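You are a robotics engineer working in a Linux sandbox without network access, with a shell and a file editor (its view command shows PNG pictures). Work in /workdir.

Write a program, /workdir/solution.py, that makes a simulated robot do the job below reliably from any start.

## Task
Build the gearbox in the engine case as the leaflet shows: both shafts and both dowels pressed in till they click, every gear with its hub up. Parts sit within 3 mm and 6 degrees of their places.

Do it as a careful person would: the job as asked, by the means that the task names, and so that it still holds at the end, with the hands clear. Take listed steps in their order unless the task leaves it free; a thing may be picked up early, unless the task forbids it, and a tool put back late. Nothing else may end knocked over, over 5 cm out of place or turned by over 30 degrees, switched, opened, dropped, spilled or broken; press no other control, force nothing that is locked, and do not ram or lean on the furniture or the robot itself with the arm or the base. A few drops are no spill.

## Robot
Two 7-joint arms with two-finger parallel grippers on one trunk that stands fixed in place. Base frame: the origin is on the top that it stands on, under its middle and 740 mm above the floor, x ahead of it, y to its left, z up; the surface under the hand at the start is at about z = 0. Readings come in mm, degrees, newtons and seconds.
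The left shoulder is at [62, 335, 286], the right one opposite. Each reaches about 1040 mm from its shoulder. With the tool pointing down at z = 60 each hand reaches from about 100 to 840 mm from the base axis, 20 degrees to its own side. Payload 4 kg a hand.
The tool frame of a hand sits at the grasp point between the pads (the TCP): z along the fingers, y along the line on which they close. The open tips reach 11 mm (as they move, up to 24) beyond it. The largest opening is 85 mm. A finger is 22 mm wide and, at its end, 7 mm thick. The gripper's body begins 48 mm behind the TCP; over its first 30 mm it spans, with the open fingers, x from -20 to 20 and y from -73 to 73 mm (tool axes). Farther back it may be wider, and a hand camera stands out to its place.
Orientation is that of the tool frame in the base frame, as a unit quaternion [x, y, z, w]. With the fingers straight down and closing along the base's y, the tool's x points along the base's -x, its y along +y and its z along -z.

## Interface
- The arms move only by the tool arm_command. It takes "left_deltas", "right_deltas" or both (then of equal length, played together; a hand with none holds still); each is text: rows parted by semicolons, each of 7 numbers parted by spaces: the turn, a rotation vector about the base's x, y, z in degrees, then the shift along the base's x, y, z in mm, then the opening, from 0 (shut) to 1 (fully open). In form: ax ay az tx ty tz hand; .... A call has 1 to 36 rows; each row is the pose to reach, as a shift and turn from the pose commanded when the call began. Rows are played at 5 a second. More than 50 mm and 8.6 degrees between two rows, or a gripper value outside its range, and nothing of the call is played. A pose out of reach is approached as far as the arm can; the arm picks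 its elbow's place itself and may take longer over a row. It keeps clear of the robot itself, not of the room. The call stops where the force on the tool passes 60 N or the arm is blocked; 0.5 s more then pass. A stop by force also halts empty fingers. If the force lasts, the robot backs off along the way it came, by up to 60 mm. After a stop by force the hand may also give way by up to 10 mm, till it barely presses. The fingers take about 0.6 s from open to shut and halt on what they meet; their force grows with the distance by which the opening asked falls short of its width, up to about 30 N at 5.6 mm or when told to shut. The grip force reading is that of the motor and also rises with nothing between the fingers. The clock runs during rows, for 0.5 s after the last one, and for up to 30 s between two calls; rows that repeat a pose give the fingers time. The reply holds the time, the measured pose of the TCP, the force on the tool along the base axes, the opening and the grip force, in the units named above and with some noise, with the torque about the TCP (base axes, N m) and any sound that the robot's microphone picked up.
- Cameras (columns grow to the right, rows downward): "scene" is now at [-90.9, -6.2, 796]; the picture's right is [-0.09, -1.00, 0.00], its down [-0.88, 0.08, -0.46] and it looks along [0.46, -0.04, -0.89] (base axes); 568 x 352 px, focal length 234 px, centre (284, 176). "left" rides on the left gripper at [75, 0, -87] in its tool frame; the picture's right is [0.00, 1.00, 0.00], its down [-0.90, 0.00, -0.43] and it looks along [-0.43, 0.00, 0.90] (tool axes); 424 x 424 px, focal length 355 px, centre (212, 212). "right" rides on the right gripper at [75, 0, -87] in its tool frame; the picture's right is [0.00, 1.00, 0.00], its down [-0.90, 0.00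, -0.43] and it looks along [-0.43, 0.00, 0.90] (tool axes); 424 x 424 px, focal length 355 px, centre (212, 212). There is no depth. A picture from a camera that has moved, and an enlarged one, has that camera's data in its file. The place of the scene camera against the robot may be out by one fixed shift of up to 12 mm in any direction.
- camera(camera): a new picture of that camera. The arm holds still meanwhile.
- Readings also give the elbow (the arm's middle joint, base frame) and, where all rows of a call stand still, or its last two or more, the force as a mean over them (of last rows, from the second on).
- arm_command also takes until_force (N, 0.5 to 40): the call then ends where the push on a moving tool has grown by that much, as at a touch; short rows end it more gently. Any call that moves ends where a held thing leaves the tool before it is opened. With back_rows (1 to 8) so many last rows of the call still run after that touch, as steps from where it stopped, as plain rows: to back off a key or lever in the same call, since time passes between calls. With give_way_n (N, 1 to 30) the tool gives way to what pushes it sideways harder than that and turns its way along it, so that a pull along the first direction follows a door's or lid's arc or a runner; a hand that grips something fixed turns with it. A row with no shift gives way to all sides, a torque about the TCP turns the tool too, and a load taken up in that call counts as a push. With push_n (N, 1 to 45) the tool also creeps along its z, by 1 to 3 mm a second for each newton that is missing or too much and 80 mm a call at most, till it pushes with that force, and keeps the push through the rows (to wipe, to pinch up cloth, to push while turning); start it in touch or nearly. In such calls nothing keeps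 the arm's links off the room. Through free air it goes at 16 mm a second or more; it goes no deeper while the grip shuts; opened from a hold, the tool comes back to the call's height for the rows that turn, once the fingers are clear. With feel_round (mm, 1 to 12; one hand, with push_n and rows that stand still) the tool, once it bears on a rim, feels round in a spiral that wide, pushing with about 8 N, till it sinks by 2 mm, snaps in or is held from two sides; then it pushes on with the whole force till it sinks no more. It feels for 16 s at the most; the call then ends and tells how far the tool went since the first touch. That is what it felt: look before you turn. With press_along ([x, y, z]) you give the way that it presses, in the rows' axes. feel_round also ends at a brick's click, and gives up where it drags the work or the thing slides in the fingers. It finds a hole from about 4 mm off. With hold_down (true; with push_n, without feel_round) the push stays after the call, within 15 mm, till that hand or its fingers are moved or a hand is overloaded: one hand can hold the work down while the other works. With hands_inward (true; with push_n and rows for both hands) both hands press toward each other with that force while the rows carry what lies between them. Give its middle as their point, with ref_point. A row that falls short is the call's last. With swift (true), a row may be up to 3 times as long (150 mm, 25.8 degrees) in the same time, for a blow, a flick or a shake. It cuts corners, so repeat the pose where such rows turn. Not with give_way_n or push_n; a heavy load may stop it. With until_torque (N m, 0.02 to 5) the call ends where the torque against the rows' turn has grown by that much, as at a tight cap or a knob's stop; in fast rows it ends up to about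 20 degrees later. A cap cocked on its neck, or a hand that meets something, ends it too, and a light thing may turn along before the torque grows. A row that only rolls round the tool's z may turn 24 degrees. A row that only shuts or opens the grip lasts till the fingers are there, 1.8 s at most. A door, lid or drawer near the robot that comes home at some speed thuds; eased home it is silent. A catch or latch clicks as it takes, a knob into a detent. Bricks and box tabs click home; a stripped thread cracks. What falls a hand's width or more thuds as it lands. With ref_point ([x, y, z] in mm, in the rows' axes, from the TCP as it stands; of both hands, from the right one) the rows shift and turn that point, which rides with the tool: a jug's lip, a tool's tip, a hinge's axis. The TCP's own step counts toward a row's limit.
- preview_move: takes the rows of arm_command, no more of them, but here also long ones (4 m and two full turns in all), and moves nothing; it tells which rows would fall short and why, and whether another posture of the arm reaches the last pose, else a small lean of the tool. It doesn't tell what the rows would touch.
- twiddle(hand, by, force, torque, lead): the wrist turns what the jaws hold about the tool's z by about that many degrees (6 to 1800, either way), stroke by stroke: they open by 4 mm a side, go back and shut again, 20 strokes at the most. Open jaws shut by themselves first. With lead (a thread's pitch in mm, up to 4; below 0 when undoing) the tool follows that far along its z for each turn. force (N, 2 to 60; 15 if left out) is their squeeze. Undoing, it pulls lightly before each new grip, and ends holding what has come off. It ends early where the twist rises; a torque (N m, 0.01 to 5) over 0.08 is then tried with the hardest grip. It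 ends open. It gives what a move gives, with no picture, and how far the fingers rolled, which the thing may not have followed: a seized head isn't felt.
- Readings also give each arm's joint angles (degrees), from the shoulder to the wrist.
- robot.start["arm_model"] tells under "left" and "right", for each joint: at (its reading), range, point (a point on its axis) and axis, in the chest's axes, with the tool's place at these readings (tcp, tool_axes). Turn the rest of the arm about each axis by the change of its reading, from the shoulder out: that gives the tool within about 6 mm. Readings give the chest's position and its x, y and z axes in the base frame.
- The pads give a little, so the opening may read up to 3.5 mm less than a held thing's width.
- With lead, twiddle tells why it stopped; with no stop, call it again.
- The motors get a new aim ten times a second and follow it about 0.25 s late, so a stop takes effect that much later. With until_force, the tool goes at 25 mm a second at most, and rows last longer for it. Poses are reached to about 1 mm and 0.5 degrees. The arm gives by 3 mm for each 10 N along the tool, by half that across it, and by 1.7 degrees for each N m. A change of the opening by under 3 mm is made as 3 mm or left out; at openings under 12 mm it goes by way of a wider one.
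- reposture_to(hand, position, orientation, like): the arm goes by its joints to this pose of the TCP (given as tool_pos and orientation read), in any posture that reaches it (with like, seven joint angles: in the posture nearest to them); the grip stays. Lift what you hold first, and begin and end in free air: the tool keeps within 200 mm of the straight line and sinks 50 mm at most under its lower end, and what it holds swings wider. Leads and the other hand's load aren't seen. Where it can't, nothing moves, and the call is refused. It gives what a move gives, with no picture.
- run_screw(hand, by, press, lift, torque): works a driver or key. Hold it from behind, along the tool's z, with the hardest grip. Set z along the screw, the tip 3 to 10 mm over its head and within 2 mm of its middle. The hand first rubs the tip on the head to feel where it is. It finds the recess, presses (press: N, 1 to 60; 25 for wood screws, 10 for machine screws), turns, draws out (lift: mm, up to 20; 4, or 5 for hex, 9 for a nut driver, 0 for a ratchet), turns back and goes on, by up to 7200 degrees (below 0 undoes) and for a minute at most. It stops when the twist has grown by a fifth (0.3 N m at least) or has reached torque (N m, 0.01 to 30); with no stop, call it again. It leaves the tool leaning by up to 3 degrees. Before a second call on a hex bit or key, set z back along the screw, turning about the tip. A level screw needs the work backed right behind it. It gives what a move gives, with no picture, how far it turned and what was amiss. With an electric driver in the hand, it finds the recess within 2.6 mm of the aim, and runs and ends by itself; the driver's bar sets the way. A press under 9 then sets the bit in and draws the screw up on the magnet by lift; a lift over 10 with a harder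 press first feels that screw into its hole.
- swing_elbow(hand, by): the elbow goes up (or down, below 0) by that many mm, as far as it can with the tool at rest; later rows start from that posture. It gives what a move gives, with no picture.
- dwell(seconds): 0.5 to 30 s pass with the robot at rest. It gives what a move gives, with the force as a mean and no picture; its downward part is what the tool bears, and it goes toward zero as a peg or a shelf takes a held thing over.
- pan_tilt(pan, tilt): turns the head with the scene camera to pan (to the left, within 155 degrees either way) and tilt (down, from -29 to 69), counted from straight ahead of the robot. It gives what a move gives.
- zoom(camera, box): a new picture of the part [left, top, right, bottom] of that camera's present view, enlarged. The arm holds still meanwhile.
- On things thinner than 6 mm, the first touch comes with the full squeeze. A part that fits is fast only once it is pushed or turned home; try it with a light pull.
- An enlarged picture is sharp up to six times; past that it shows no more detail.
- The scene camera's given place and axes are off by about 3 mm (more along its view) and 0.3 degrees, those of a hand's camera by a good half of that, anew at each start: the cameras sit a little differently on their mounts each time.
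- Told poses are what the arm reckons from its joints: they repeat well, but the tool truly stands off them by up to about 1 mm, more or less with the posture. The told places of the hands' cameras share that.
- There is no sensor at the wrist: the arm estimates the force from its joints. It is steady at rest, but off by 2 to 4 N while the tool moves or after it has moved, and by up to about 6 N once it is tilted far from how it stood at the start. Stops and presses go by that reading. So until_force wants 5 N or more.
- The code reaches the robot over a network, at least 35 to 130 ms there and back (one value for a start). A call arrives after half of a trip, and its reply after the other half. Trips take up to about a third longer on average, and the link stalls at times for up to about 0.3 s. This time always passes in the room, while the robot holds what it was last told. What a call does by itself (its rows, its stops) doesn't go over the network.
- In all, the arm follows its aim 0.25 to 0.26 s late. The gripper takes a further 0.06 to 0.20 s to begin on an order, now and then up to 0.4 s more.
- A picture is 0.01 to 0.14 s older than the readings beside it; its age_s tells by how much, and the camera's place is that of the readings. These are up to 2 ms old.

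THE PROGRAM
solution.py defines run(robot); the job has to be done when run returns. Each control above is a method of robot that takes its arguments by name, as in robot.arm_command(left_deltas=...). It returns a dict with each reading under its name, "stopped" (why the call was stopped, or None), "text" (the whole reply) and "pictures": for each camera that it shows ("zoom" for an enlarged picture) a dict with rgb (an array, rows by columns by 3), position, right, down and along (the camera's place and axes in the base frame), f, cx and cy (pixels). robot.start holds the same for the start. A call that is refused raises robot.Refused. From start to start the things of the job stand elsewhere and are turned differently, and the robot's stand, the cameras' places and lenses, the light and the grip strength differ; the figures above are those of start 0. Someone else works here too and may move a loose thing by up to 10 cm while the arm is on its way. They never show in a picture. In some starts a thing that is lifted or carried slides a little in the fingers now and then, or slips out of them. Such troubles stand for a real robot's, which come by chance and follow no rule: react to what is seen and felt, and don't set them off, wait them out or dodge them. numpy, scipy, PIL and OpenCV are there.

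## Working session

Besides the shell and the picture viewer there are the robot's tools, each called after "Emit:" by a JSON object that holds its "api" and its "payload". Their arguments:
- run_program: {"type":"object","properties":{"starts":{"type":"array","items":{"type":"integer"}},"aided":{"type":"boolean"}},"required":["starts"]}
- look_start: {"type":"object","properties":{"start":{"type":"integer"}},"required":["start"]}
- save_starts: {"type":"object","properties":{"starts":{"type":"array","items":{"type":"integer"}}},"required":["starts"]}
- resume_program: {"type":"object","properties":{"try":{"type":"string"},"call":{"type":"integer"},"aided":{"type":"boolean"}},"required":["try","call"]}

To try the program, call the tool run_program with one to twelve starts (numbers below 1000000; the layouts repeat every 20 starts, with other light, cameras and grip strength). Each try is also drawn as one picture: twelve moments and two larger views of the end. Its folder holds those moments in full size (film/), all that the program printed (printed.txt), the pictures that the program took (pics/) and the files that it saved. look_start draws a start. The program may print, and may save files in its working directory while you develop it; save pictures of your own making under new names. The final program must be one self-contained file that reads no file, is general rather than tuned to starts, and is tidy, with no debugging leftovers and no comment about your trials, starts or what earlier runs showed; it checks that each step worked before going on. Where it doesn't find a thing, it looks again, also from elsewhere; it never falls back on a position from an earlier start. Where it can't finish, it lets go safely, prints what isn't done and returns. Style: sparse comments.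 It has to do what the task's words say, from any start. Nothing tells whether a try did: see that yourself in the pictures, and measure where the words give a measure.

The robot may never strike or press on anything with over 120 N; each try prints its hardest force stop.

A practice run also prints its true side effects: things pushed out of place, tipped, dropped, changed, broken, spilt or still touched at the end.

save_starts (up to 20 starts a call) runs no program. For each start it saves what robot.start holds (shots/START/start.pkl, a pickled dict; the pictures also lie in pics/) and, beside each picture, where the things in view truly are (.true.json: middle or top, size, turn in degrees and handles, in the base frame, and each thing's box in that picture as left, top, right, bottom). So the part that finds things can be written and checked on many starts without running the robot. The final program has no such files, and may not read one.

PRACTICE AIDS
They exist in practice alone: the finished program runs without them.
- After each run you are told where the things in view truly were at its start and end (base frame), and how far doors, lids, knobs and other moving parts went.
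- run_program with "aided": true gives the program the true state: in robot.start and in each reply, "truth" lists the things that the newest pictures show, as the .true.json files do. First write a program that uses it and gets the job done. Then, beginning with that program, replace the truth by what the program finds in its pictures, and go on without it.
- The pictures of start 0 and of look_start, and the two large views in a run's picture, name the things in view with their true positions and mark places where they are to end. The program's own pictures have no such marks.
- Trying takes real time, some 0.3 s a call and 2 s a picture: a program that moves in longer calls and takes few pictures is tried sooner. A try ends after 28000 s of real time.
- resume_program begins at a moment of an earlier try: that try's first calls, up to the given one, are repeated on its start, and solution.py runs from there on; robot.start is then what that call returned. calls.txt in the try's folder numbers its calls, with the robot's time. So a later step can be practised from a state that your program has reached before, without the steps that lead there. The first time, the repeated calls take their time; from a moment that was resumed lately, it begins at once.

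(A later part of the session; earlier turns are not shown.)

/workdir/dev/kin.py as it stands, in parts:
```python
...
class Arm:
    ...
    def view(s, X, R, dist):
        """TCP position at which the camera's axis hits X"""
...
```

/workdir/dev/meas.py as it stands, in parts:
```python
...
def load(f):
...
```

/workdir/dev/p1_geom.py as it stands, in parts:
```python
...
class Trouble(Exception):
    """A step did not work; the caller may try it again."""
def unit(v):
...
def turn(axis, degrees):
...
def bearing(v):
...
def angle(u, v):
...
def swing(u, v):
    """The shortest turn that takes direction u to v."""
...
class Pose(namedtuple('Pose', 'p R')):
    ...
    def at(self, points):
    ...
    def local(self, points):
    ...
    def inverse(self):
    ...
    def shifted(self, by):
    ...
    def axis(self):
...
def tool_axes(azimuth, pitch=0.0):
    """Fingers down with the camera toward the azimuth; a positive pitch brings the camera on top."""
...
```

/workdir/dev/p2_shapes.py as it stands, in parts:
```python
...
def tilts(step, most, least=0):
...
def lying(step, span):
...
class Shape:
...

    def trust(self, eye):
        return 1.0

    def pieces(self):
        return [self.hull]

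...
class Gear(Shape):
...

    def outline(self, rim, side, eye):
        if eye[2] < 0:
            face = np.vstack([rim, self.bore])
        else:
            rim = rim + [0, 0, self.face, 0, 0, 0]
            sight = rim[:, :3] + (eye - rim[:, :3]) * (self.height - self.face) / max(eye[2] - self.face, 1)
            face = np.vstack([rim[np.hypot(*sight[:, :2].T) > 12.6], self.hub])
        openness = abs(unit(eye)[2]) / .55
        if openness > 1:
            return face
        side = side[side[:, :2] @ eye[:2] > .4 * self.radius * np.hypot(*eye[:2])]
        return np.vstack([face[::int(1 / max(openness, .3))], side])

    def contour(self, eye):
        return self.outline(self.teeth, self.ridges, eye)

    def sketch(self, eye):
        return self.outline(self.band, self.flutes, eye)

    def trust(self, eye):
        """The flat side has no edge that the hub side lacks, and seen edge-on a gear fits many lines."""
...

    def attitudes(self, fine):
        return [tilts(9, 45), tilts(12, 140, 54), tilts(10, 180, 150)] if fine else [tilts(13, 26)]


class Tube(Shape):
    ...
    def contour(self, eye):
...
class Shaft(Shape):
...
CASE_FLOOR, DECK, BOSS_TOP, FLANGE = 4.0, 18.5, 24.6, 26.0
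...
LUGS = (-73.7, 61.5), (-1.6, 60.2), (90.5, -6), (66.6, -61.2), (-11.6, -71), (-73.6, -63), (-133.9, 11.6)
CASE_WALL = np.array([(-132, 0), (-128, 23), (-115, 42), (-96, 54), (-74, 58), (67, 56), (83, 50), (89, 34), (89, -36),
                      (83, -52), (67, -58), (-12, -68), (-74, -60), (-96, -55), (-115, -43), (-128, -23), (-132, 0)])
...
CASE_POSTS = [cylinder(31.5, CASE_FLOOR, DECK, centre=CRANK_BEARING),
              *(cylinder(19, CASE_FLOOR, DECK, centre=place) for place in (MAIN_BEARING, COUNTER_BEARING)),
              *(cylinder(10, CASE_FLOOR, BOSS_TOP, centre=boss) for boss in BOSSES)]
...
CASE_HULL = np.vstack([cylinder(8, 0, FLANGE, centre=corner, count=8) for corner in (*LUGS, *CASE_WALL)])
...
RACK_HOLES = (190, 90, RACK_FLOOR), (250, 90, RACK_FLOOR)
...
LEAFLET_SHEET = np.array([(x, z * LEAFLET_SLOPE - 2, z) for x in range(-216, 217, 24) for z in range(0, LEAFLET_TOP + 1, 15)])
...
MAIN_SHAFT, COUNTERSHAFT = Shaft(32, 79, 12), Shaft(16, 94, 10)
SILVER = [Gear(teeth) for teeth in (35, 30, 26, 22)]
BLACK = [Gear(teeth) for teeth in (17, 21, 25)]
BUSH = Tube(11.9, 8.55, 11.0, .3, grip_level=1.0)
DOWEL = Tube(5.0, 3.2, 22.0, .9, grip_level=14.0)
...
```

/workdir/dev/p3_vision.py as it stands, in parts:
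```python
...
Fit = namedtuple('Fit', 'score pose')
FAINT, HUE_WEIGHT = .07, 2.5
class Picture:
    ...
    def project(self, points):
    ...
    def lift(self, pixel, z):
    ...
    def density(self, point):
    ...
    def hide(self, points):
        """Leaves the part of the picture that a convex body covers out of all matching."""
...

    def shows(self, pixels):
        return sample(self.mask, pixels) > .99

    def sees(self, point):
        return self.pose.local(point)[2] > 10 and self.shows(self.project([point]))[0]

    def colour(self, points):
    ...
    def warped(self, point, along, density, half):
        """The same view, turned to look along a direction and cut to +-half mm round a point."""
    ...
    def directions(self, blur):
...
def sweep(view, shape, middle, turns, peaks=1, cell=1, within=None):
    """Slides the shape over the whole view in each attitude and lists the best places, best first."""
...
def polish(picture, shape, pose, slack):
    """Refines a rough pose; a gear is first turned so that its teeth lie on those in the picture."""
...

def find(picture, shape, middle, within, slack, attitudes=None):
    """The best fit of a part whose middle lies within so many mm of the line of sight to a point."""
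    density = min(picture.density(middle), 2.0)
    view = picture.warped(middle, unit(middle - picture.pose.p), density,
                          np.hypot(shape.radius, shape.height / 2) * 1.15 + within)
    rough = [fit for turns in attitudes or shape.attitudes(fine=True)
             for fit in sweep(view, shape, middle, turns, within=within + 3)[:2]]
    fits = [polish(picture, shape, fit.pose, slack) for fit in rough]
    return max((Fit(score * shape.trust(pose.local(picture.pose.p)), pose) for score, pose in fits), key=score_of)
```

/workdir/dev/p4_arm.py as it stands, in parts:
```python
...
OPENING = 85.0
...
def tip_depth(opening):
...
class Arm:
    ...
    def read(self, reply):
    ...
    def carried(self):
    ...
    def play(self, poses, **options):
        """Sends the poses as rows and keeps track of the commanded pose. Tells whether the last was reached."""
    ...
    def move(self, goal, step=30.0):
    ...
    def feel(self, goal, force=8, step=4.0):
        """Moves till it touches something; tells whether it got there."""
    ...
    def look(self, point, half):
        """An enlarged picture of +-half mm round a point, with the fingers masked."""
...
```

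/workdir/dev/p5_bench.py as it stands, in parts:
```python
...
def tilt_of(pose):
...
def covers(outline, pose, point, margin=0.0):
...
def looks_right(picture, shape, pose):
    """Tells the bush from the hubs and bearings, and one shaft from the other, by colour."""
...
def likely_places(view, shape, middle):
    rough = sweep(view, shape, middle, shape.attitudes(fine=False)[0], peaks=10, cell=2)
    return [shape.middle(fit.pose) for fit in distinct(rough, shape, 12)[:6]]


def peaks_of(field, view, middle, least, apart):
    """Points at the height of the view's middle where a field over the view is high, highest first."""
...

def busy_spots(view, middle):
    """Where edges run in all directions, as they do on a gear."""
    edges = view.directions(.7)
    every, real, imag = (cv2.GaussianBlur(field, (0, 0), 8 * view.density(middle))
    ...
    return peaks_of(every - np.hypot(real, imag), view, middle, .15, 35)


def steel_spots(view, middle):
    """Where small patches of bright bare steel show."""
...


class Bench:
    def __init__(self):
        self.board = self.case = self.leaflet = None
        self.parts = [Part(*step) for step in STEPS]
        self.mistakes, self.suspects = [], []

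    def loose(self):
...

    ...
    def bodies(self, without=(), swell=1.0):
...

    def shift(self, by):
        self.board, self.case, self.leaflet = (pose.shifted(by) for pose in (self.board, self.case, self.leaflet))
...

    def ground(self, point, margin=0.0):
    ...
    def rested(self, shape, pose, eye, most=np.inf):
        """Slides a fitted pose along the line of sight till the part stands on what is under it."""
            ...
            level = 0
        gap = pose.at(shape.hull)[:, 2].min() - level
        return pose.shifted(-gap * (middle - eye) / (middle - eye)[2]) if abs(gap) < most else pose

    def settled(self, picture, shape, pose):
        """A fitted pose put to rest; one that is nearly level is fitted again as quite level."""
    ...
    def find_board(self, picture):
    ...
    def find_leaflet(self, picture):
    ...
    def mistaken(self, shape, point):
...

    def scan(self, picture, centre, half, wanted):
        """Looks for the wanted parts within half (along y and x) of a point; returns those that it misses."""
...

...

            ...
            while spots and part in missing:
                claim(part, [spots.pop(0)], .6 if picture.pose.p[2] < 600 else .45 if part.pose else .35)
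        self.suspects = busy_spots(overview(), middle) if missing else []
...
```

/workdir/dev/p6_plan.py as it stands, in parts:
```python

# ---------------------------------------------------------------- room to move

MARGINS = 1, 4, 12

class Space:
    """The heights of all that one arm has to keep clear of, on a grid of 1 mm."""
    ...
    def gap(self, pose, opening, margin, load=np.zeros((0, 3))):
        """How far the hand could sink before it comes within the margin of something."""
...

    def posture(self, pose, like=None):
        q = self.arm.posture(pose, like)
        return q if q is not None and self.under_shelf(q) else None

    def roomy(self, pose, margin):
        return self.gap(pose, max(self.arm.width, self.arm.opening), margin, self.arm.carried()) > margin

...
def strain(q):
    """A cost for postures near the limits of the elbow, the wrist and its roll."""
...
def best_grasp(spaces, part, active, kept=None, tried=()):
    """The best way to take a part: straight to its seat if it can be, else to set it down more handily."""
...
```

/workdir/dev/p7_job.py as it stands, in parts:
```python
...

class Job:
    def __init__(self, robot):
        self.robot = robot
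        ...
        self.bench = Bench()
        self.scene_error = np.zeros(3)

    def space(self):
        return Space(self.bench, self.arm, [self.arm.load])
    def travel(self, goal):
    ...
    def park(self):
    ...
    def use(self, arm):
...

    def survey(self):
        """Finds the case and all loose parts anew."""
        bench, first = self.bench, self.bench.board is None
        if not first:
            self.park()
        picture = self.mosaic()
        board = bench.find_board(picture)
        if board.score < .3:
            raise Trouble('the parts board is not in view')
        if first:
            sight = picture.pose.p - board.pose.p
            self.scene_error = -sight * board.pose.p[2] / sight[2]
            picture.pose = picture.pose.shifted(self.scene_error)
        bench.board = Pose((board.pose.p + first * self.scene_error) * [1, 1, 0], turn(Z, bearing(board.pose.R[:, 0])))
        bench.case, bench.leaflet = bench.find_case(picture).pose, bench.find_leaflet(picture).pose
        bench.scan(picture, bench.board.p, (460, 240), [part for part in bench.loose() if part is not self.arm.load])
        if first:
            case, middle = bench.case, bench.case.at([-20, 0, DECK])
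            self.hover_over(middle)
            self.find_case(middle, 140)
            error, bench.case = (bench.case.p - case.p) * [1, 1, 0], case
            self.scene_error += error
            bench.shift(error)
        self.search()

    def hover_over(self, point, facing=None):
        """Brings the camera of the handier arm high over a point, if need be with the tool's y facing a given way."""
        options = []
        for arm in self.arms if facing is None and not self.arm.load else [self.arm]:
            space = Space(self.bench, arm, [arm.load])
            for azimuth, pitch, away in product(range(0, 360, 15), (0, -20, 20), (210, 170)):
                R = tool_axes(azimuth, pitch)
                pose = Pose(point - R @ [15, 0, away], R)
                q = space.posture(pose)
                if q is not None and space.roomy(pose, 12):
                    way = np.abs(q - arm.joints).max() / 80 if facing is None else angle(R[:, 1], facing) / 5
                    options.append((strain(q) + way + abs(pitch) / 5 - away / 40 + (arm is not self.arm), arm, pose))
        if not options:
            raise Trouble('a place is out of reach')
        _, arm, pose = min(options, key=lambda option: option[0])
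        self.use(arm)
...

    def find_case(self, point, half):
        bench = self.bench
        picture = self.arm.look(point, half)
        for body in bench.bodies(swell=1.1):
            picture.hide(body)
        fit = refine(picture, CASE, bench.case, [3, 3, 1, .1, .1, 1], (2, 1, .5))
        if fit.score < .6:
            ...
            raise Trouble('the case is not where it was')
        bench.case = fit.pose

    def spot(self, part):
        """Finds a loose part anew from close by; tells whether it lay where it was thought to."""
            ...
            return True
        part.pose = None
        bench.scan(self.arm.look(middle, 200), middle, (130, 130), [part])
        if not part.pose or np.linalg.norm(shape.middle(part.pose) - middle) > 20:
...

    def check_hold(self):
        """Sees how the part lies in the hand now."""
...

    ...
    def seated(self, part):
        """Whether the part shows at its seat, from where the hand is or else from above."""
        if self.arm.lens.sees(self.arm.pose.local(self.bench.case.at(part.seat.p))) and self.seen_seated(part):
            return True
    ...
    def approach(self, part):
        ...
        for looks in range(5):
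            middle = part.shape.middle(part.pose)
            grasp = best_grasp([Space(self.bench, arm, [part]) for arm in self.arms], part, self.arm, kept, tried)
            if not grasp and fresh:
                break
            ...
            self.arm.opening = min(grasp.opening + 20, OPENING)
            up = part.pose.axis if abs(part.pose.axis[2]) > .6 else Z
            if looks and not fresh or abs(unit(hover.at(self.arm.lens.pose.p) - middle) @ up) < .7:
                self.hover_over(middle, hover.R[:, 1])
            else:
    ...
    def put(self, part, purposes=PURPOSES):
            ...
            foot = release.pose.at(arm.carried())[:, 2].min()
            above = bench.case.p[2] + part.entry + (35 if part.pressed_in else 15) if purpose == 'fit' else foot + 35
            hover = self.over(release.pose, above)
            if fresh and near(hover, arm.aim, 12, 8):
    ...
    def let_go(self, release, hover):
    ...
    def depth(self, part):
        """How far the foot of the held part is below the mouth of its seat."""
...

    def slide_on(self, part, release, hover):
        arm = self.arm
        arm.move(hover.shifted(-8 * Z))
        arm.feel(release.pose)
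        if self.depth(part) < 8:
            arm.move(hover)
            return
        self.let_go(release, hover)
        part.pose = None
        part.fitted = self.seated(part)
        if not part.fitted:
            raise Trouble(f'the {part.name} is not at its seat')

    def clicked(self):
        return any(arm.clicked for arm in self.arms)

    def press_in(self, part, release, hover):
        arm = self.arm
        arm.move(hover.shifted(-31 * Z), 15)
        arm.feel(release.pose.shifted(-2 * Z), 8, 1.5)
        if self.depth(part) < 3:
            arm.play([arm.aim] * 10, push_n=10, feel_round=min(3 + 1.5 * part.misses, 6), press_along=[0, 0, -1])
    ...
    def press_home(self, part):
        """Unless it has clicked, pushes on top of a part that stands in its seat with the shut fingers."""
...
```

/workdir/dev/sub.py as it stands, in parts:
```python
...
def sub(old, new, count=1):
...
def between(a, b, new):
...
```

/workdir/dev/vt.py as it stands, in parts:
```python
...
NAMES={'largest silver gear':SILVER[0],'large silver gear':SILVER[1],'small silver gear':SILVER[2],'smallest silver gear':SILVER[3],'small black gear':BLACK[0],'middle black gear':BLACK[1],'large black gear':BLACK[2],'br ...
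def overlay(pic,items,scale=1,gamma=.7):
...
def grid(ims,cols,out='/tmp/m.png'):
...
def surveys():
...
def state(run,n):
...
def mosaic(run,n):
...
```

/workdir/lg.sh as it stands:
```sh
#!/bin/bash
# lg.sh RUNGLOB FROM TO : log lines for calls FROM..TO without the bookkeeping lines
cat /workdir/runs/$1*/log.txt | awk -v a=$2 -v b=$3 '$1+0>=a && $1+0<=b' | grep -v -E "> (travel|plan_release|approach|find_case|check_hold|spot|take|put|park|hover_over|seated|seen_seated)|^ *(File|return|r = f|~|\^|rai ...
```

View /tmp/m.png

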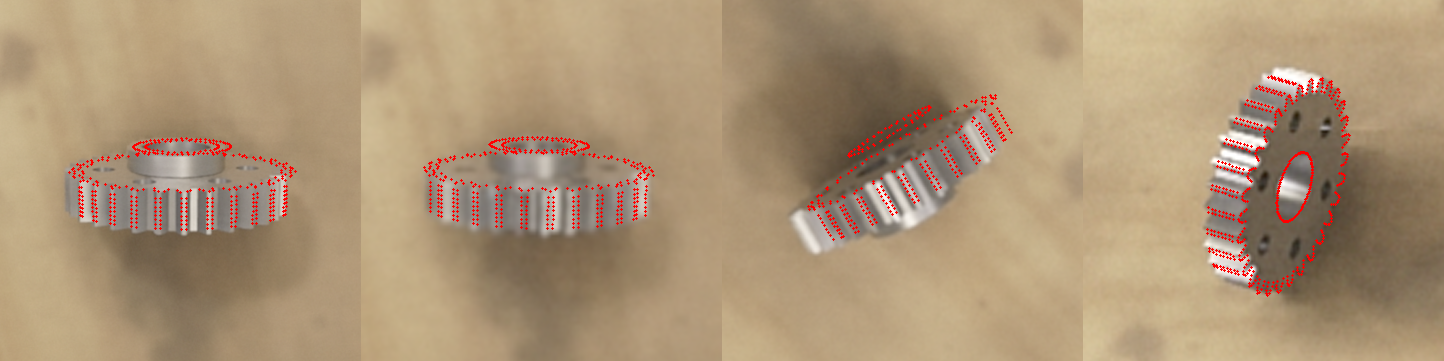

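```bash
cd /workdir && cat > /tmp/e3.py <<'E'
exec(open('/workdir/dev/sub.py').read())
between('    def outline(self, rim, side, eye):','    def contour(self, eye):\n        return self.outline(self.teeth','''    def outline(self, rim, side, eye):
        def in_front(rows):
            return rows[rows[:, :2] @ eye[:2] > .4 * self.radius * np.hypot(*eye[:2])]

        def passing(rows, level):
            """How far from the axis the lines of sight to the rows cross a level."""
            share = (level - rows[:, 2:3]) / (eye[2] - rows[:, 2:3] + 1e-6)
            return np.hypot(*(rows[:, :2] + (eye[:2] - rows[:, :2]) * share.clip(0, 1)).T)

        top = rim + [0, 0, self.face, 0, 0, 0]
        if eye[2] < 0:
            face, far = np.vstack([rim, self.bore, self.hub[passing(self.hub, self.face) > self.radius]]), top
        else:
            face, far = np.vstack([top[passing(top, self.height) > 12.6], self.hub]), rim
        openness = abs(unit(eye)[2]) / .55
        if openness > 1:
            return face
        return np.vstack([np.vstack([face, in_front(far)])[::int(1 / max(openness, .3))], in_front(side)])

''')
between('    def trust(self, eye):\n        """The flat side','    def attitudes(self, fine):\n        return [tilts(9, 45)','''    def trust(self, eye):
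        """The flat side has no edge that the hub side lacks, and seen edge-on a gear shows faint edges."""
        return 1.2 if abs(unit(eye)[2]) < .4 else .85 if eye[2] < 0 else 1.0

''')
between('def busy_spots(view, middle):','def steel_spots','''def fine_detail(view):
    logs = np.log(view.rgb + 12)
    return cv2.GaussianBlur(logs, (0, 0), .8) - cv2.GaussianBlur(logs, (0, 0), 6)


def novelty(view, earlier):
    """High on the edges that none of the earlier views has; lower where a part hid the ground in them."""
    now, around, edges = fine_detail(view), np.ones((3, 3)), np.abs(view.edges(.7))
    excess = np.min([np.maximum(now - cv2.dilate(then, around), cv2.erode(then, around) - now).max(2)
                     for then in map(fine_detail, earlier)], 0)
    return np.clip(10 * excess - .3, 0, 1) * edges / (edges + 4 * FAINT ** 2) * view.mask * (.3 + .7 * earlier[0].mask)


''')
sub('''        self.mistakes, self.suspects = [], []
''','''        self.mistakes = []
''')
sub('''class Bench:
''','''Record = namedtuple('Record', 'picture board case')


class Bench:
''')
sub('''    def shows(self, pixels):''','''    def without(self, bodies):
        other = Picture(self.rgb, self.pose, self.f, self.centre)
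        other.mask = self.mask.copy()
        for body in bodies:
            other.hide(body)
        return other

    def moved(self, motion):
        """The picture that the camera would have taken had it been moved along with the things."""
        other = self.without([])
        other.pose = motion @ self.pose
        return other

    def shows(self, pixels):''')
sub('''        gap = pose.at(shape.hull)[:, 2].min() - level
''','''        gap = pose.at(shape.hull)[:, 2].min() - level
        if gap > 4 and covers(CASE_HULL, self.case, middle, shape.radius / 2):
            return pose
''')
between('    def scan(self, picture, centre, half, wanted):','\n\n# ---------------------------------------------------------------- room','''    def recognise(self, picture, shape, places, least, within=5, attitudes=None):
        """The best pose of a shape near one of the places, if it fits well enough."""
        best = Fit(least, None)
        for place in filter(picture.faces, places):
            fit = find(picture, shape, place, within, [4, 4, 3, 5, 5, 5], attitudes)
            if (fit.score > best.score and looks_right(picture, shape, fit.pose)
                    and not self.mistaken(shape, shape.middle(self.rested(shape, fit.pose, picture.pose.p)))):
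                best = fit
            if best.score > .7:
                break
        return best.pose

    def scan(self, picture, centre, half, wanted):
        """Looks for the wanted parts, lying as parts mostly do, within half (along y and x) of a point."""
        middle, picture, missing = np.r_[centre[:2], 16], picture.without([]), list(wanted)

        def overview():
            return picture.warped(middle, -Z, 1.3, half)

        def settle(part, pose):
            part.pose = pose
            missing.remove(part)
            picture.hide(pose.at(part.shape.hull * [1.15, 1.15, 1]))

        def claim(part, places, least, attitudes):
            pose = self.recognise(picture, part.shape, places, least, attitudes=attitudes)
            if pose:
                settle(part, self.rested(part.shape, pose, picture.pose.p))

        for part in [part for part in missing if part.pose and picture.sees(part.shape.middle(part.pose))]:
            if polish(picture, part.shape, part.pose, [2, 2, 1, 2, 2, 3]).score > (.35 if part.shape is DOWEL else .55):
                settle(part, part.pose)
        for part in [part for part in missing if isinstance(part.shape, Shaft)]:
            claim(part, self.board.at(RACK_HOLES) + Z * Shaft.height / 2, .45, [[np.eye(3)]])
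        picture = picture.without([*map(self.case.at, CASE_POSTS), *self.known(wanted)])
        for part in [part for shape in (*SILVER, *BLACK, BUSH, MAIN_SHAFT, COUNTERSHAFT)
                     for part in missing if part.shape is shape]:
            attitudes = part.shape.attitudes(fine=True)[:1 if isinstance(part.shape, Gear) else None]
            claim(part, likely_places(overview(), part.shape, middle), .66, attitudes)
        picture.hide(self.case.at(CASE_HULL))
        spots = steel_spots(overview(), middle)
        for part in [part for part in missing if part.shape is DOWEL]:
            while spots and part in missing:
                claim(part, [spots.pop(0)], .6 if picture.pose.p[2] < 600 else .45 if part.pose else .35, None)

    def record(self, picture):
        return Record(picture.without(self.known()), self.board, self.case)

    def changes(self, picture, record, shape, centre, half):
        """For each spot that has changed since the record, places on the line of sight where a part may lie."""
        middle = np.r_[centre[:2], 24]
        earlier = [record.picture.moved(now @ then.inverse())
                   for now, then in ((self.board, record.board), (self.case, record.case))]
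        view, *earlier = (p.warped(middle, -Z, 1.3, half) for p in (picture.without(self.known()), *earlier))
        size = np.hypot(shape.radius, shape.height / 2)
        field = cv2.GaussianBlur(novelty(view, earlier), (0, 0), .55 * size)
        return [[view.lift(view.project(spot), self.ground(spot) + height) for height in (6, 19, 32)]
                for spot in peaks_of(field, view, middle, .12, 1.5 * size)[:4]]
''')
sub('''    def shift(self, by):''','''    def known(self, without=()):
        """The bodies that a search for other parts has to overlook."""
        return [self.leaflet.at(LEAFLET_SHEET), *self.bodies(without, 1.12)]

    def shift(self, by):''')
sub('''    def sees(self, point):
        return self.pose.local(point)[2] > 10 and self.shows(self.project([point]))[0]
''','''    def faces(self, point):
        pixel = self.project(point)
        return self.pose.local(point)[2] > 10 and (pixel > 0).all() and (pixel < self.mask.shape[::-1]).all()

    def sees(self, point):
        return self.faces(point) and self.shows(self.project([point]))[0]
''')
E
python3 /tmp/e3.py; python3 /tmp/d5.py; cat /tmp/a8.py
```

```text
201 0.64 trust 1.20 [0.72 0.74 1.64] 91 open 0.21 dens 4.0 false []
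202 0.57 trust 1.20 [0.57 1.67 4.85] 91 open 0.21 dens 1.2 false ['0.25', '0.37', '0.28', '0.11']
226 0.70 trust 1.20 [-3.07 -0.06 -4.69] 98 open 0.04 dens 1.9 false ['0.23', '0.30', '0.12']
0 0.43 trust 1.20 [12.04  1.16  2.92] 115 open 0.01 dens 1.4 false ['0.36', '0.47', '0.31', '0.16']
exec(open('/workdir/dev/vt.py').read())
for n,pic,T in surveys():
    if len(sys.argv)>1 and str(n) not in sys.argv: continue
    t0=time.time(); B=Bench(); b=B.find_board(pic)
    tc=[np.array(t['centre']) for t in T if t['name']=='left engine case'][0]
    off=b.pose.p-[tc[0]+29,tc[1],0]; pic.pose=pic.pose.shifted(-off); B.board=b.pose.shifted(-off)
    B.case=B.find_case(pic).pose; B.leaflet=B.find_leaflet(pic).pose
    miss=B.scan(pic,B.board.p,(480,240),B.parts); s=''
    for p in B.parts:
        tr=[t for t in T if t['name']==(p.name if p.shape is not DOWEL else 'hollow dowel')]
        if p.pose is None: s+=' MISS:'+p.name; continue
        m=p.shape.middle(p.pose)
        if not tr: s+=' ?'; continue
        t=min(tr,key=lambda t:np.linalg.norm(m-t['centre'])); d=np.linalg.norm(m-t['centre']); dt=abs(tilt_of(p.pose)-t['tilt']); dt=min(dt,abs(180-tilt_of(p.pose)-t['tilt'])) if p.shape.two_way else dt
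        s+=' %.0f'%d+('(t%.0f)'%dt if dt>6 else '')
    print(n,'%.0fs'%(time.time()-t0),s,*[x[:2].round() for x in B.suspects])
    if len(sys.argv)>1: Image.fromarray(overlay(pic,[(p.shape,p.pose) for p in B.parts if p.pose is not None],1,1)).save('/tmp/m.png')Traceback (most recent call last):
  File "/tmp/e3.py", line 69, in <module>
    between('    def scan(self, picture, centre, half, wanted):','\n\n# ---------------------------------------------------------------- room','''    def recognise(self, picture, shape, places, least, within=5, attitudes=None):
    ~~~~~~~^^^^^^^^^^^^^^^^^^^^^^^^^^^^^^^^^^^^^^^^^^^^^^^^^^^^^^^^^^^^^^^^^^^^^^^^^^^^^^^^^^^^^^^^^^^^^^^^^^^^^^^^^^^^^^^^^^^^^^^^^^^^^^^^^^^^^^^^^^^^^^^^^^^^^^^^^^^^^^^^^^^^^^^^^^^^^^^^^^^^^^^^^^^^^^^^^^^^^^^^^^^^^^^^^^^^^^^^
            """The best pose of a shape near one of the places, if it fits well enough."""
            ^^^^^^^^^^^^^^^^^^^^^^^^^^^^^^^^^^^^^^^^^^^^^^^^^^^^^^^^^^^^^^^^^^^^^^^^^^^^^^
    ...<55 lines>...
                    for spot in peaks_of(field, view, middle, .12, 1.5 * size)[:4]]
                    ^^^^^^^^^^^^^^^^^^^^^^^^^^^^^^^^^^^^^^^^^^^^^^^^^^^^^^^^^^^^^^^
    ''')
    ^^^^
  File "<string>", line 10, in between
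ValueError: substring not found
```

```bash
cd /workdir && python3 - <<'E'
s=open('/tmp/e3.py').read()
i=s.index("between('    def scan(self")
t="exec(open('/workdir/dev/sub.py').read())\n"+s[i:].replace("'\\n\\n# ---------------------------------------------------------------- room'","''")
exec(t)
E
cat > /tmp/e4.py <<'E'
exec(open('/workdir/dev/sub.py').read())
sub('''        self.scene_error = np.zeros(3)
''','''        self.scene_error = np.zeros(3)
        self.head_record = self.hand_record = self.viewpoint = None
''')
between('    def survey(self):','    def find_case(self, point, half):','''    def survey(self):
        """Finds the case and all loose parts anew."""
        bench, first = self.bench, self.bench.board is None
        if not first:
            self.park()
        picture = self.mosaic()
        board = bench.find_board(picture)
        if board.score < .3:
            raise Trouble('the parts board is not in view')
        if first:
            sight = picture.pose.p - board.pose.p
            self.scene_error = -sight * board.pose.p[2] / sight[2]
            picture.pose = picture.pose.shifted(self.scene_error)
        bench.board = Pose((board.pose.p + first * self.scene_error) * [1, 1, 0], turn(Z, bearing(board.pose.R[:, 0])))
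        bench.case, bench.leaflet = bench.find_case(picture).pose, bench.find_leaflet(picture).pose
        bench.scan(picture, bench.board.p, HEAD_FIELD, [part for part in bench.loose() if part is not self.arm.load])
        if not self.head_record:
            self.align(picture)
        for part in bench.loose():
            if not part.pose and not self.arm.load:
                self.search(part, picture)

    def align(self, picture):
        """Corrects what the head saw by a look at the case from close by, and keeps both pictures."""
        bench = self.bench
        case, middle = bench.case, bench.case.at(CASE_MIDDLE)
        self.hover_over(middle)
        close = self.find_case(middle, 140)
        error, bench.case = (bench.case.p - case.p) * [1, 1, 0], case
        bench.shift(error)
        self.scene_error += error
        picture.pose = picture.pose.shifted(error)
        self.head_record, self.hand_record = bench.record(picture), bench.record(close)
        self.viewpoint = self.arm, self.arm.aim

    def hover_over(self, point, facing=None, normal=Z):
        """Brings the camera of the handier arm high over a point, if need be with the tool's y facing a given way."""
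        options = []
        for arm in self.arms if facing is None and not self.arm.load else [self.arm]:
            space = Space(self.bench, arm, [arm.load])
            for azimuth, pitch, away in product(range(0, 360, 15), (0, -20, 20), (210, 170)):
                R = tool_axes(azimuth, pitch)
                pose = Pose(point - R @ [15, 0, away], R)
                q = space.posture(pose)
                if q is not None and space.roomy(pose, 12) and space.roomy(pose, 1):
                    way = np.abs(q - arm.joints).max() / 80 if facing is None else angle(R[:, 1], facing) / 5
                    slant = 30 * max(.5 - abs(unit(pose.at(arm.lens.pose.p) - point) @ normal), 0)
                    cost = strain(q) + way + slant + abs(pitch) / 5 - away / 40 + (arm is not self.arm)
                    options.append((cost, arm, pose))
        if not options:
            raise Trouble('a place is out of reach')
        _, arm, pose = min(options, key=lambda option: option[0])
        self.use(arm)
        self.travel(pose)

    def clues(self, part, picture):
        """Lists of places where a missing part may be, the likeliest first."""
        bench, seat = self.bench, self.bench.case.at(part.seat.p)
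        if part.lost_at is not None and np.linalg.norm((part.lost_at - seat)[:2]) < 30:
            yield [seat + Z * rise for rise in np.arange(part.shape.height / 2, part.entry - part.seat.p[2] + 25, 12)]
        yield from bench.changes(picture, self.head_record, part.shape, bench.board.p, HEAD_FIELD)
        self.use(self.viewpoint[0])
        self.travel(self.viewpoint[1])
        middle = bench.case.at(CASE_MIDDLE)
        yield from bench.changes(self.find_case(middle, 140), self.hand_record, part.shape, middle, (130, 130))
        if part.lost_at is not None:
            yield [part.lost_at]
        for x, way in zip(range(-360, 361, 180), (1, -1, 1, -1, 1)):
            yield from ([bench.board.at([x, y * way, 16])] for y in (-150, 0, 150))

    def search(self, part, picture):
        """Goes over the bench with the hand cameras for a part that the head did not recognise."""
        bench = self.bench
        for places in self.clues(part, picture):
            middle = places[len(places) // 2]
            self.arm.opening = OPENING
            try:
                self.hover_over(middle)
            except Trouble:
                continue
            if len(places) == 1 or not self.examine(part, places, .5):
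                bench.scan(self.arm.look(middle, 125), middle, (125, 125), [part])
            if part.pose:
                return
        bench.mistakes.clear()

''')
sub('''        picture = self.arm.look(point, half)
        for body in bench.bodies(swell=1.1):
            picture.hide(body)
''','''        picture = self.arm.look(point, half).without(bench.known())
''')
sub('''        bench.case = fit.pose
''','''        bench.case = fit.pose
        return picture
''')
between('    def spot(self, part):','    def check_hold(self):','''    def examine(self, part, places, least):
        """Looks for the part near some places that lie one behind the other; tells whether it is there."""
        bench, shape, middle = self.bench, part.shape, np.mean(places, 0)
        half = max(shape.radius, shape.height / 2) + 25 + np.ptp(places, axis=0).max() / 4
        higher = [body for body in bench.known([part]) if body[:, 2].max() > middle[2] + shape.radius]
        picture = self.arm.look(middle, half).without(higher)
        pose = bench.recognise(picture, shape, places, least, 14 + shape.height / 5 * isinstance(shape, Shaft))
        part.pose = pose and bench.settled(picture, shape, pose)
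        return bool(pose)

    def spot(self, part):
        """Finds a loose part anew from close by; tells whether it lay where it was thought to."""
        bench, shape = self.bench, part.shape
        middle = shape.middle(part.pose)
        sight = unit(middle - self.arm.pose.at(self.arm.lens.pose.p))
        crowded = covers(CASE_HULL, bench.case, middle, shape.radius)
        if self.examine(part, [middle + sight * off for off in (0, -10, 10)], .5 if crowded else .58):
            return True
        bench.scan(self.arm.look(middle, 200), middle, (130, 130), [part])
        if not part.pose or np.linalg.norm(shape.middle(part.pose) - middle) > 20:
            bench.mistakes.append((shape, middle))
        if not part.pose:
            raise Trouble(f'the {part.name} is not where it was')
        return False

''')
sub('''CASE_WALL = np''','''CASE_MIDDLE = -20, 0, DECK
CASE_WALL = np''')
sub('''class Job:
''','''HEAD_FIELD = 460, 240


class Job:
''')
# approach: open views
sub('''            middle = part.shape.middle(part.pose)
            grasp = best_grasp(''','''            middle = part.shape.middle(part.pose)
            normal = part.pose.axis if isinstance(part.shape, Gear) or abs(part.pose.axis[2]) > .6 else Z
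            grasp = best_grasp(''')
sub('''                self.hover_over(middle)
                fresh = self.spot(part)''','''                self.hover_over(middle, None, normal)
                fresh = self.spot(part)''')
sub('''            up = part.pose.axis if abs(part.pose.axis[2]) > .6 else Z
            if looks and not fresh or abs(unit(hover.at(self.arm.lens.pose.p) - middle) @ up) < .7:
                self.hover_over(middle, hover.R[:, 1])''','''            if looks and not fresh or abs(unit(hover.at(self.arm.lens.pose.p) - middle) @ normal) < .7:
                self.hover_over(middle, hover.R[:, 1], normal)''')
# shafts may slide down in the fingers
sub('''        return self.gap(pose, max(self.arm.width, self.arm.opening), margin, self.arm.carried()) > margin''',
'''        return self.gap(pose, max(self.arm.width, self.arm.opening), margin, self.arm.sagged()) > margin''')
sub('''    def posture(self, pose, like=None):
        """Elbow-up''','''    def sagged(self):
        """The load, also as far down as it may yet slide in the fingers."""
        if not self.load or not isinstance(self.load.shape, Shaft):
            return self.carried()
        room = self.load.shape.step - self.hold.local(Z * tip_depth(self.width))[2]
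        return np.vstack([self.carried(), self.carried() - self.hold.axis * np.clip(room - 8, 0, 28)])

    def posture(self, pose, like=None):
        """Elbow-up''')
sub('''            above = bench.case.p[2] + part.entry + (35 if part.pressed_in else 15) if purpose == 'fit' else foot + 35
''','''            clear = 45 if isinstance(part.shape, Shaft) else 15 if purpose == 'fit' and not part.pressed_in else 35
            above = clear + (bench.case.p[2] + part.entry if purpose == 'fit' else foot)
''')
sub('''        arm.move(hover.shifted(-31 * Z), 15)
        arm.feel(release.pose.shifted(-2 * Z), 8, 1.5)
''','''        if arm.feel(hover.shifted(Z * (self.depth(part) + 4)), 8, 5):
            arm.feel(release.pose.shifted(-2 * Z), 8, 1.5)
        if self.depth(part) < -6:
            arm.move(hover, 10)
            raise Trouble(f'something is in the way of the {part.name}')
''')
between('    def slide_on(self, part, release, hover):','    def clicked(self):','''    def slide_on(self, part, release, hover):
        arm, goal = self.arm, release.pose
        arm.move(hover.shifted(-8 * Z))
        for force in (8, 12, 16):
            if arm.feel(goal, force) or arm.pose.p[2] - goal.p[2] < 3 or self.depth(part) < 8:
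                break
            # Caught on the shaft's shoulder, which has pushed the hand toward its middle.
            aside = 1.3 * (arm.pose.p - arm.aim.p) * [1, 1, 0]
            goal = goal.shifted(aside)
            arm.play([arm.aim.shifted(aside + 2 * Z)])
        if self.depth(part) < 8:
            arm.move(hover)
            return
        self.let_go(release, hover)
        part.pose, part.lost_at = None, goal.p + self.offset(part)
        part.fitted = self.seated(part)
        if not part.fitted:
            raise Trouble(f'the {part.name} is not at its seat')

'''.replace("goal.p + self.offset(part)","self.bench.case.at(part.seat.p)"))
sub('''        part.pose = None
        self.press_home(part)''','''        part.pose, part.lost_at = None, self.bench.case.at(part.seat.p)
        self.press_home(part)''')
E
python3 /tmp/e4.py; sed -i 's/miss=B.scan/B.scan/; s/,\*\[x\[:2\].round() for x in B.suspects\]//' /tmp/a8.py; python3 /tmp/a8.py
```

```text
20 7s  1 2 1 1 0 1 1 0 1 2 0 2
21 7s  1 1 1 1 1 1 1 1 1 1 1 1
22 7s  1 1 1 1 1 0 2 1 1 1 1 1
23 8s  0 1 0 0 0 0 MISS:middle black gear 0 1 0 0 0
24 7s  2 3 3 3 1 2 3 2 1 3 1 3
25 7s  1 1 1 1 1 1 MISS:middle black gear 2 1 1 1 1
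26 7s  0 1 1 MISS:large silver gear MISS:small black gear 0 1 1 0 0 0 1
27 8s  1 1 16(t33) 1 1 1 MISS:middle black gear 1 MISS:large black gear 1 1 1
28 7s  1 1 1 1 1 1 1 1 1 1 1 0
29 7s  0 1 0 1 0 0 1 1 MISS:large black gear 1 1 0
30 7s  1 1 MISS:largest silver gear 1 1 1 1 1 1 1 0 1
```

```bash
cd /workdir && cat > /tmp/e5.py <<'E'
exec(open('/workdir/dev/sub.py').read())
sub('''def fine_detail(view):''','''def busy_spots(view, middle):
    """Where edges run in all directions, as they do on a gear."""
    edges = view.directions(.7)
    every, real, imag = (cv2.GaussianBlur(field, (0, 0), 8 * view.density(middle))
                         for field in (np.abs(edges), edges.real.copy(), edges.imag.copy()))
    return peaks_of(every - np.hypot(real, imag), view, middle, .15, 35)


def fine_detail(view):''')
sub('''        def claim(part, places, least, attitudes):
            pose = self.recognise(picture, part.shape, places, least, attitudes=attitudes)
''','''        def claim(part, places, least, within=5):
            attitudes = part.shape.attitudes(fine=True)[:None if part.shape.two_way else 1]
            pose = self.recognise(picture, part.shape, places, least, within, attitudes)
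''')
sub(''', .45, [[np.eye(3)]])''',''', .45)''')
between('''        for part in [part for shape in (*SILVER''','''        spots = steel_spots''','''        by_size = [part for shape in (*SILVER, *BLACK, BUSH) for part in missing if part.shape is shape]
        for part in by_size:
            claim(part, likely_places(overview(), part.shape, middle), .66)
        picture.hide(self.case.at(CASE_HULL))
        for part in [part for part in by_size if not part.pose]:
            claim(part, busy_spots(overview(), middle), .5, 22)
''')
sub('''if part.pose else .35, None)''','''if part.pose else .35)''')
sub('''    rough = sweep(view, shape, middle, shape.attitudes(fine=False)[0], peaks=10, cell=2)''','''    rough = sweep(view, shape, middle, tilts(13, 26), peaks=10, cell=2)''')
sub('''    def attitudes(self, fine):
        return [tilts(9, 45), tilts(12, 140, 54), tilts(10, 180, 150)] if fine else [tilts(13, 26)]''','''    def attitudes(self):
        return [tilts(9, 45), tilts(12, 140, 54), tilts(10, 180, 150)]''')
sub('''    def attitudes(self, fine):
        lean = 0 if self.height > self.width else 45 if fine else 30
        return [tilts(9 if fine else 15, lean), lying(10 if fine else 15, 180)]''','''    def attitudes(self):
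        if self.height > self.width:
            return [tilts(9, 0), lying(10, 180), tilts(12, 78, 18)]
        return [tilts(9, 45), lying(10, 180), tilts(12, 78, 54)]''')
sub('''    def attitudes(self, fine):
        return [[np.eye(3)], lying(4, 360)] if fine else [lying(6, 360)]''','''    def attitudes(self):
        return [tilts(9, 0), lying(4, 360), tilts(5, 100, 100) + tilts(5, 80, 80)]''')
sub('shape.attitudes(fine=True)[:None if part.shape.two_way else 1]','shape.attitudes()[:1 + part.shape.two_way]')
sub('shape.attitudes(fine=True)','shape.attitudes()')
E
python3 /tmp/e5.py;  python3 /tmp/a8.py
```

```text
20 7s  1 2 1 1 0 1 1 0 1 2 0 2
21 7s  1 1 1 1 1 1 1 1 1 1 1 1
22 7s  1 1 1 1 1 0 2 1 1 1 1 1
23 10s  0 1 0 0 0 0 0 0 1 0 0 0
24 6s  2 3 3 3 1 2 3 2 1 3 1 3
25 8s  1 1 1 1 1 1 1 2 1 1 1 1
26 10s  0 1 1 MISS:large silver gear 1 0 1 1 0 0 0 1
27 10s  1 1 16(t33) 1 1 1 1 1 1 1 1 1
28 6s  1 1 1 1 1 1 1 1 1 1 1 0
29 8s  0 1 0 1 0 0 1 1 0 1 1 0
30 8s  1 1 MISS:largest silver gear 1 1 1 1 1 1 1 0 1
```

```bash
cd /workdir && cat > /tmp/d6.py <<'E'
exec(open('/workdir/dev/vt.py').read())
ims=[]
for n,pic,T in surveys():
    name={26:'large silver gear',27:'largest silver gear',30:'largest silver gear'}.get(n)
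    if not name: continue
    B=Bench(); b=B.find_board(pic)
    tc=[np.array(t['centre']) for t in T if t['name']=='left engine case'][0]
    off=b.pose.p-[tc[0]+29,tc[1],0]; pic.pose=pic.pose.shifted(-off)
    t=[t for t in T if t['name']==name][0]; c=np.array(t['centre'],float); sh=NAMES[name]
    print(n,c,t['tilt'])
    for g in sh.attitudes():
        f=find(pic,sh,c,5,[4,4,3,5,5,5],[g]); print('   %.2f'%f.score,sh.middle(f.pose)-c,round(tilt_of(f.pose)),'open %.2f'%unit(f.pose.local(pic.pose.p))[2])
        v=pic.warped(c,unit(c-pic.pose.p),4,45); ims.append(overlay(v,[(sh,f.pose)]))
grid(ims,3)
E
python3 /tmp/d6.py
```

```text
26 [200. 437.   8.] 0
   0.42 [ 0.62  0.67 -0.13] 1 open 0.83
   0.26 [0.01 4.5  0.43] 59 open 0.62
   0.30 [-0.67  0.97  1.08] 170 open -0.81
27 [133.  68.   8.] 0
   0.81 [0.33 0.18 1.48] 32 open 0.96
   0.53 [4.54 2.6  0.18] 52 open 0.82
   0.74 [-2.38 -0.65  2.23] 179 open -0.96
30 [194. 416.  14.] 13
   0.39 [ 3.96 -0.58 -3.08] 41 open 0.84
   0.38 [ 4.15  0.42 -1.56] 53 open 0.87
   0.42 [-0.68  0.5  -0.8 ] 172 open -0.91
```

View /tmp/m.png

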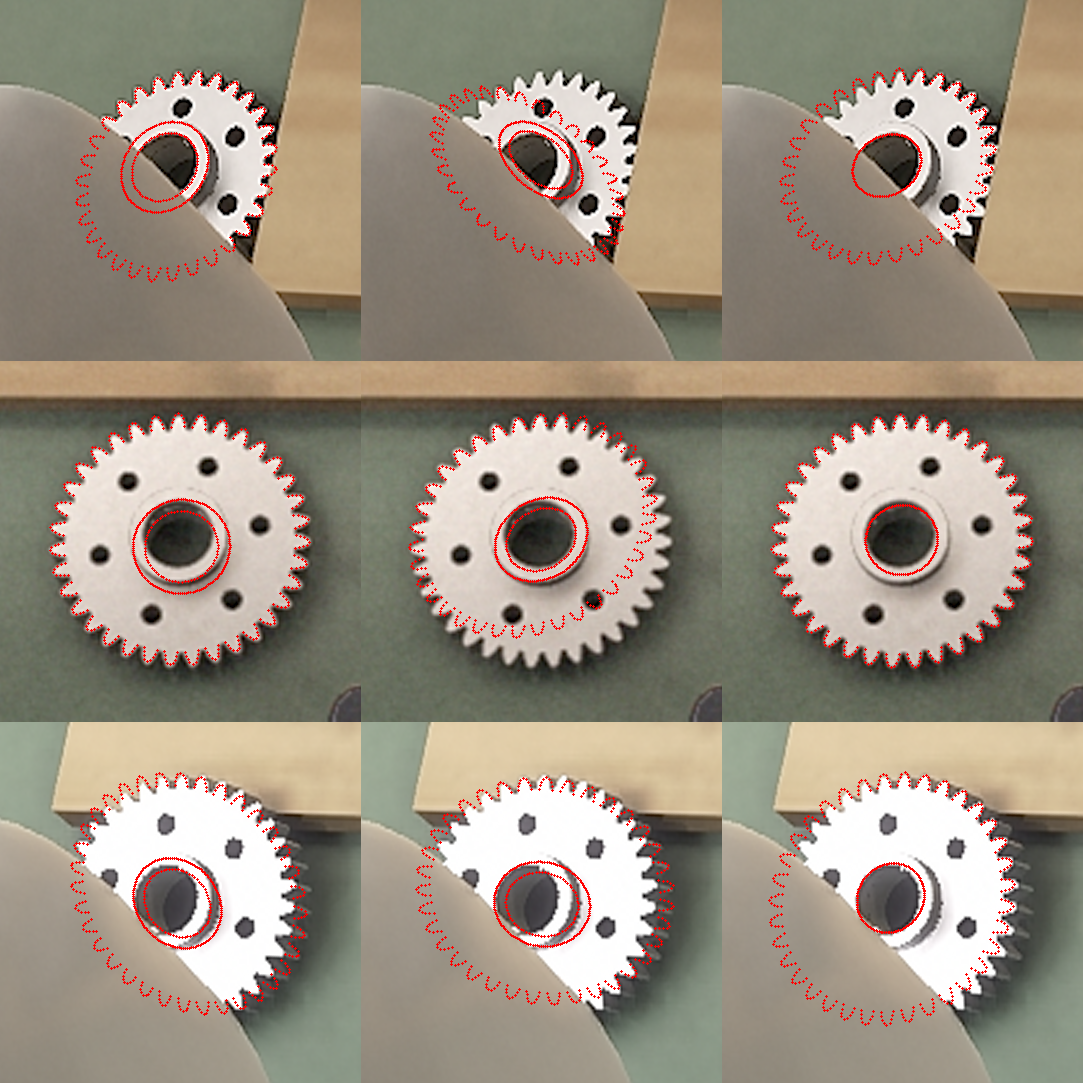

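```bash
cd /workdir && cat > /tmp/e6.py <<'E'
exec(open('/workdir/dev/sub.py').read())
between('def find(picture, shape, middle','','''def find(picture, shape, middle, within, slack, attitudes=None):
    """The best fit of a part whose middle lies within so many mm of the line of sight to a point."""
    def polished(rough):
        score, pose = polish(picture, shape, rough, slack)
        return Fit(score * shape.trust(pose.local(picture.pose.p)), pose)

    sight = unit(middle - picture.pose.p)
    view = picture.warped(middle, sight, min(picture.density(middle), 2.0),
                          np.hypot(shape.radius, shape.height / 2) * 1.15 + within)
    best = max((polished(fit.pose) for turns in attitudes or shape.attitudes()
                for fit in sweep(view, shape, middle, turns, within=within + 3)[:2]), key=score_of)
    # Leaning as far to the other side of the line of sight, a round thing looks much the same.
    centre = Pose(shape.middle(best.pose), np.eye(3))
    mirrored = centre @ Pose(np.zeros(3), swing(best.pose.axis, turn(sight, 180) @ best.pose.axis)) @ centre.inverse()
    return max(best, polished(mirrored @ best.pose), key=score_of) if isinstance(shape, Gear) else best
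''')
between('    def clues(self, part, picture):','    def search(self','''    def clues(self, part, picture):
        """Lists of places where a missing part may be, the likeliest first."""
        bench, seat = self.bench, self.bench.case.at(part.seat.p)
        if part.lost_at is not None and np.linalg.norm((part.lost_at - seat)[:2]) < 30:
            yield [seat + Z * rise for rise in np.arange(part.shape.height / 2, part.entry - part.seat.p[2] + 25, 12)]
        yield from bench.changes(picture, self.head_record, part.shape, bench.board.p, HEAD_FIELD)
        if part.lost_at is not None:
            yield [part.lost_at]
            self.use(self.viewpoint[0])
            self.travel(self.viewpoint[1])
            middle = bench.case.at(CASE_MIDDLE)
            yield from bench.changes(self.find_case(middle, 140), self.hand_record, part.shape, middle, (130, 130))
        middle = bench.board.at(16 * Z)
        view = picture.without([bench.case.at(CASE_HULL), *bench.known()]).warped(middle, -Z, 1.3, HEAD_FIELD)
        yield from ([spot] for spot in busy_spots(view, middle)[:3])
        for x, way in zip(range(-360, 361, 180), (1, -1, 1, -1, 1)):
            yield from ([bench.board.at([x, y * way, 16])] for y in (-150, 0, 150))

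''')
sub('''            bench.mistakes.append((shape, middle))
''','''            bench.mistakes.append((shape, middle))
            part.lost_at = middle
''')
E
python3 /tmp/e6.py;  python3 /tmp/a8.py 27 29; grep -n "def route" -A16 dev/p6_plan.py | head -5; python3 - <<'E'
exec(open('/workdir/dev/vt.py').read())
job=state('024_start47',150); a=job.arm; sp=job.space()
print(a.aim.p,bearing(a.aim.R[:,0]),a.joints,a.shoulder,a.load and a.load.name,[sp.gap(a.aim,a.width,m) for m in MARGINS])
E
./lg.sh 024_start47 138 151 150
```

```text
27 11s  1 1 16(t33) 1 1 1 1 1 1 1 1 1
29 8s  0 1 0 1 0 0 1 1 0 1 1 0
81:    def route(self, goal):
82-        """A pose above the hand and postures from there to above the goal, all with room to spare."""
83-        arm = self.arm
84-        outer, inner = (Pose(arm.mirror @ point, tool_axes(azimuth * arm.sign))
85-                        for point, azimuth in (([260, 320, 200], 0), ([270, 130, 200], -40)))
[ 161.14 -365.75  280.  ] 29.999999999999996 [ 15.3 -31.3  15.1 131.    8.   79.4  26.2] [  59.8 -329.9  285.8] None [np.float64(-48.111965805131604), np.float64(-46.44529913846492), np.float64(231.0560150247431)]
138 244.5 . arm r [ 274.9 -152.8 160.8] az45 t0.1 F [-0.4 -1.5 -0.9] w 44.9 
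139 248.6 . arm r {'uf': 8} [ 275.3 -153.1 91.5] az45 t0.1 F [0.2 0. 0.3] w 44.9 
140 249.8 . arm r [ 275.2 -153.1 91.5] az45 t0.1 F [ 0.4 -0.4 1.4] w 57.3 
141 251.3 . arm r [ 275. -152.7 168.8] az45 t0.1 F [ 0.4 -1.4 0.6] w 57.3 
142 251.3 ~ polish 0.78 [ 274.9 -153.1 75.2] moved [ 0.2 0.1 -0.6] tilt 0.4
142 251.3 = True TRUE [275.0, -153.0, 76.0] t0 err [-0.3 -0.2 -0.2]
142 251.3 > advance middle black gear
142 251.3 REFUSED reposture_to it found no way there; nothing moved
143 254.9 . arm r [ 160.2 -365.8 229.9] az30 t0.3 F [-0.6 -1.1 1.2] w 70.4 
144 255.9 . arm r [ 160.7 -365.8 230.1] az30 t0.1 F [-0.4 -1. 1. ] w 70.4 
145 255.9 ~ find 0.91 [ 174.3 -356.7 17.8] moved [ 0.2 1.6 -2.5] tilt 1.0
145 255.9 ~ refine 0.89 [ 174.8 -356.4 20. ] moved [ 0. 0.1 -0. ] tilt 0.0
145 255.9 = True TRUE [175.0, -357.0, 20.0] t0 err [-0.2 0.6 -0. ]
146 258.1 . arm r [ 160.4 -365.8 240.1] az30 t0.2 F [ 0.3 -1. 1.3] w 50.4 
147 259.1 . arm r [ 160.8 -365.9 250.2] az30 t0.2 F [-0.7 -0.9 -0.3] w 50.4 
148 260.1 . arm r [ 160.9 -365.9 259.8] az30 t0.2 F [-0.4 -0.8 -0.7] w 50.4 
149 261.1 . arm r [ 160.7 -365.8 270.3] az30 t0.2 F [-0.7 -1.7 0.6] w 50.4 
150 262.0 . arm r [ 160.6 -366. 280.2] az30 t0.2 F [-0.8 -1.8 1.1] w 50.4 
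150 262.0 TROUBLE no free way for the right arm
150 262.0 > recover middle black gear
151 263.7 . arm r [ 160.6 -366. 280.1] az30 t0.2 F [-0.7 -2. 1.3] w 60.5 
151 263.7 > survey 
151 263.7 TROUBLE no free way for the right arm
151 263.7 > recover middle black gear
```

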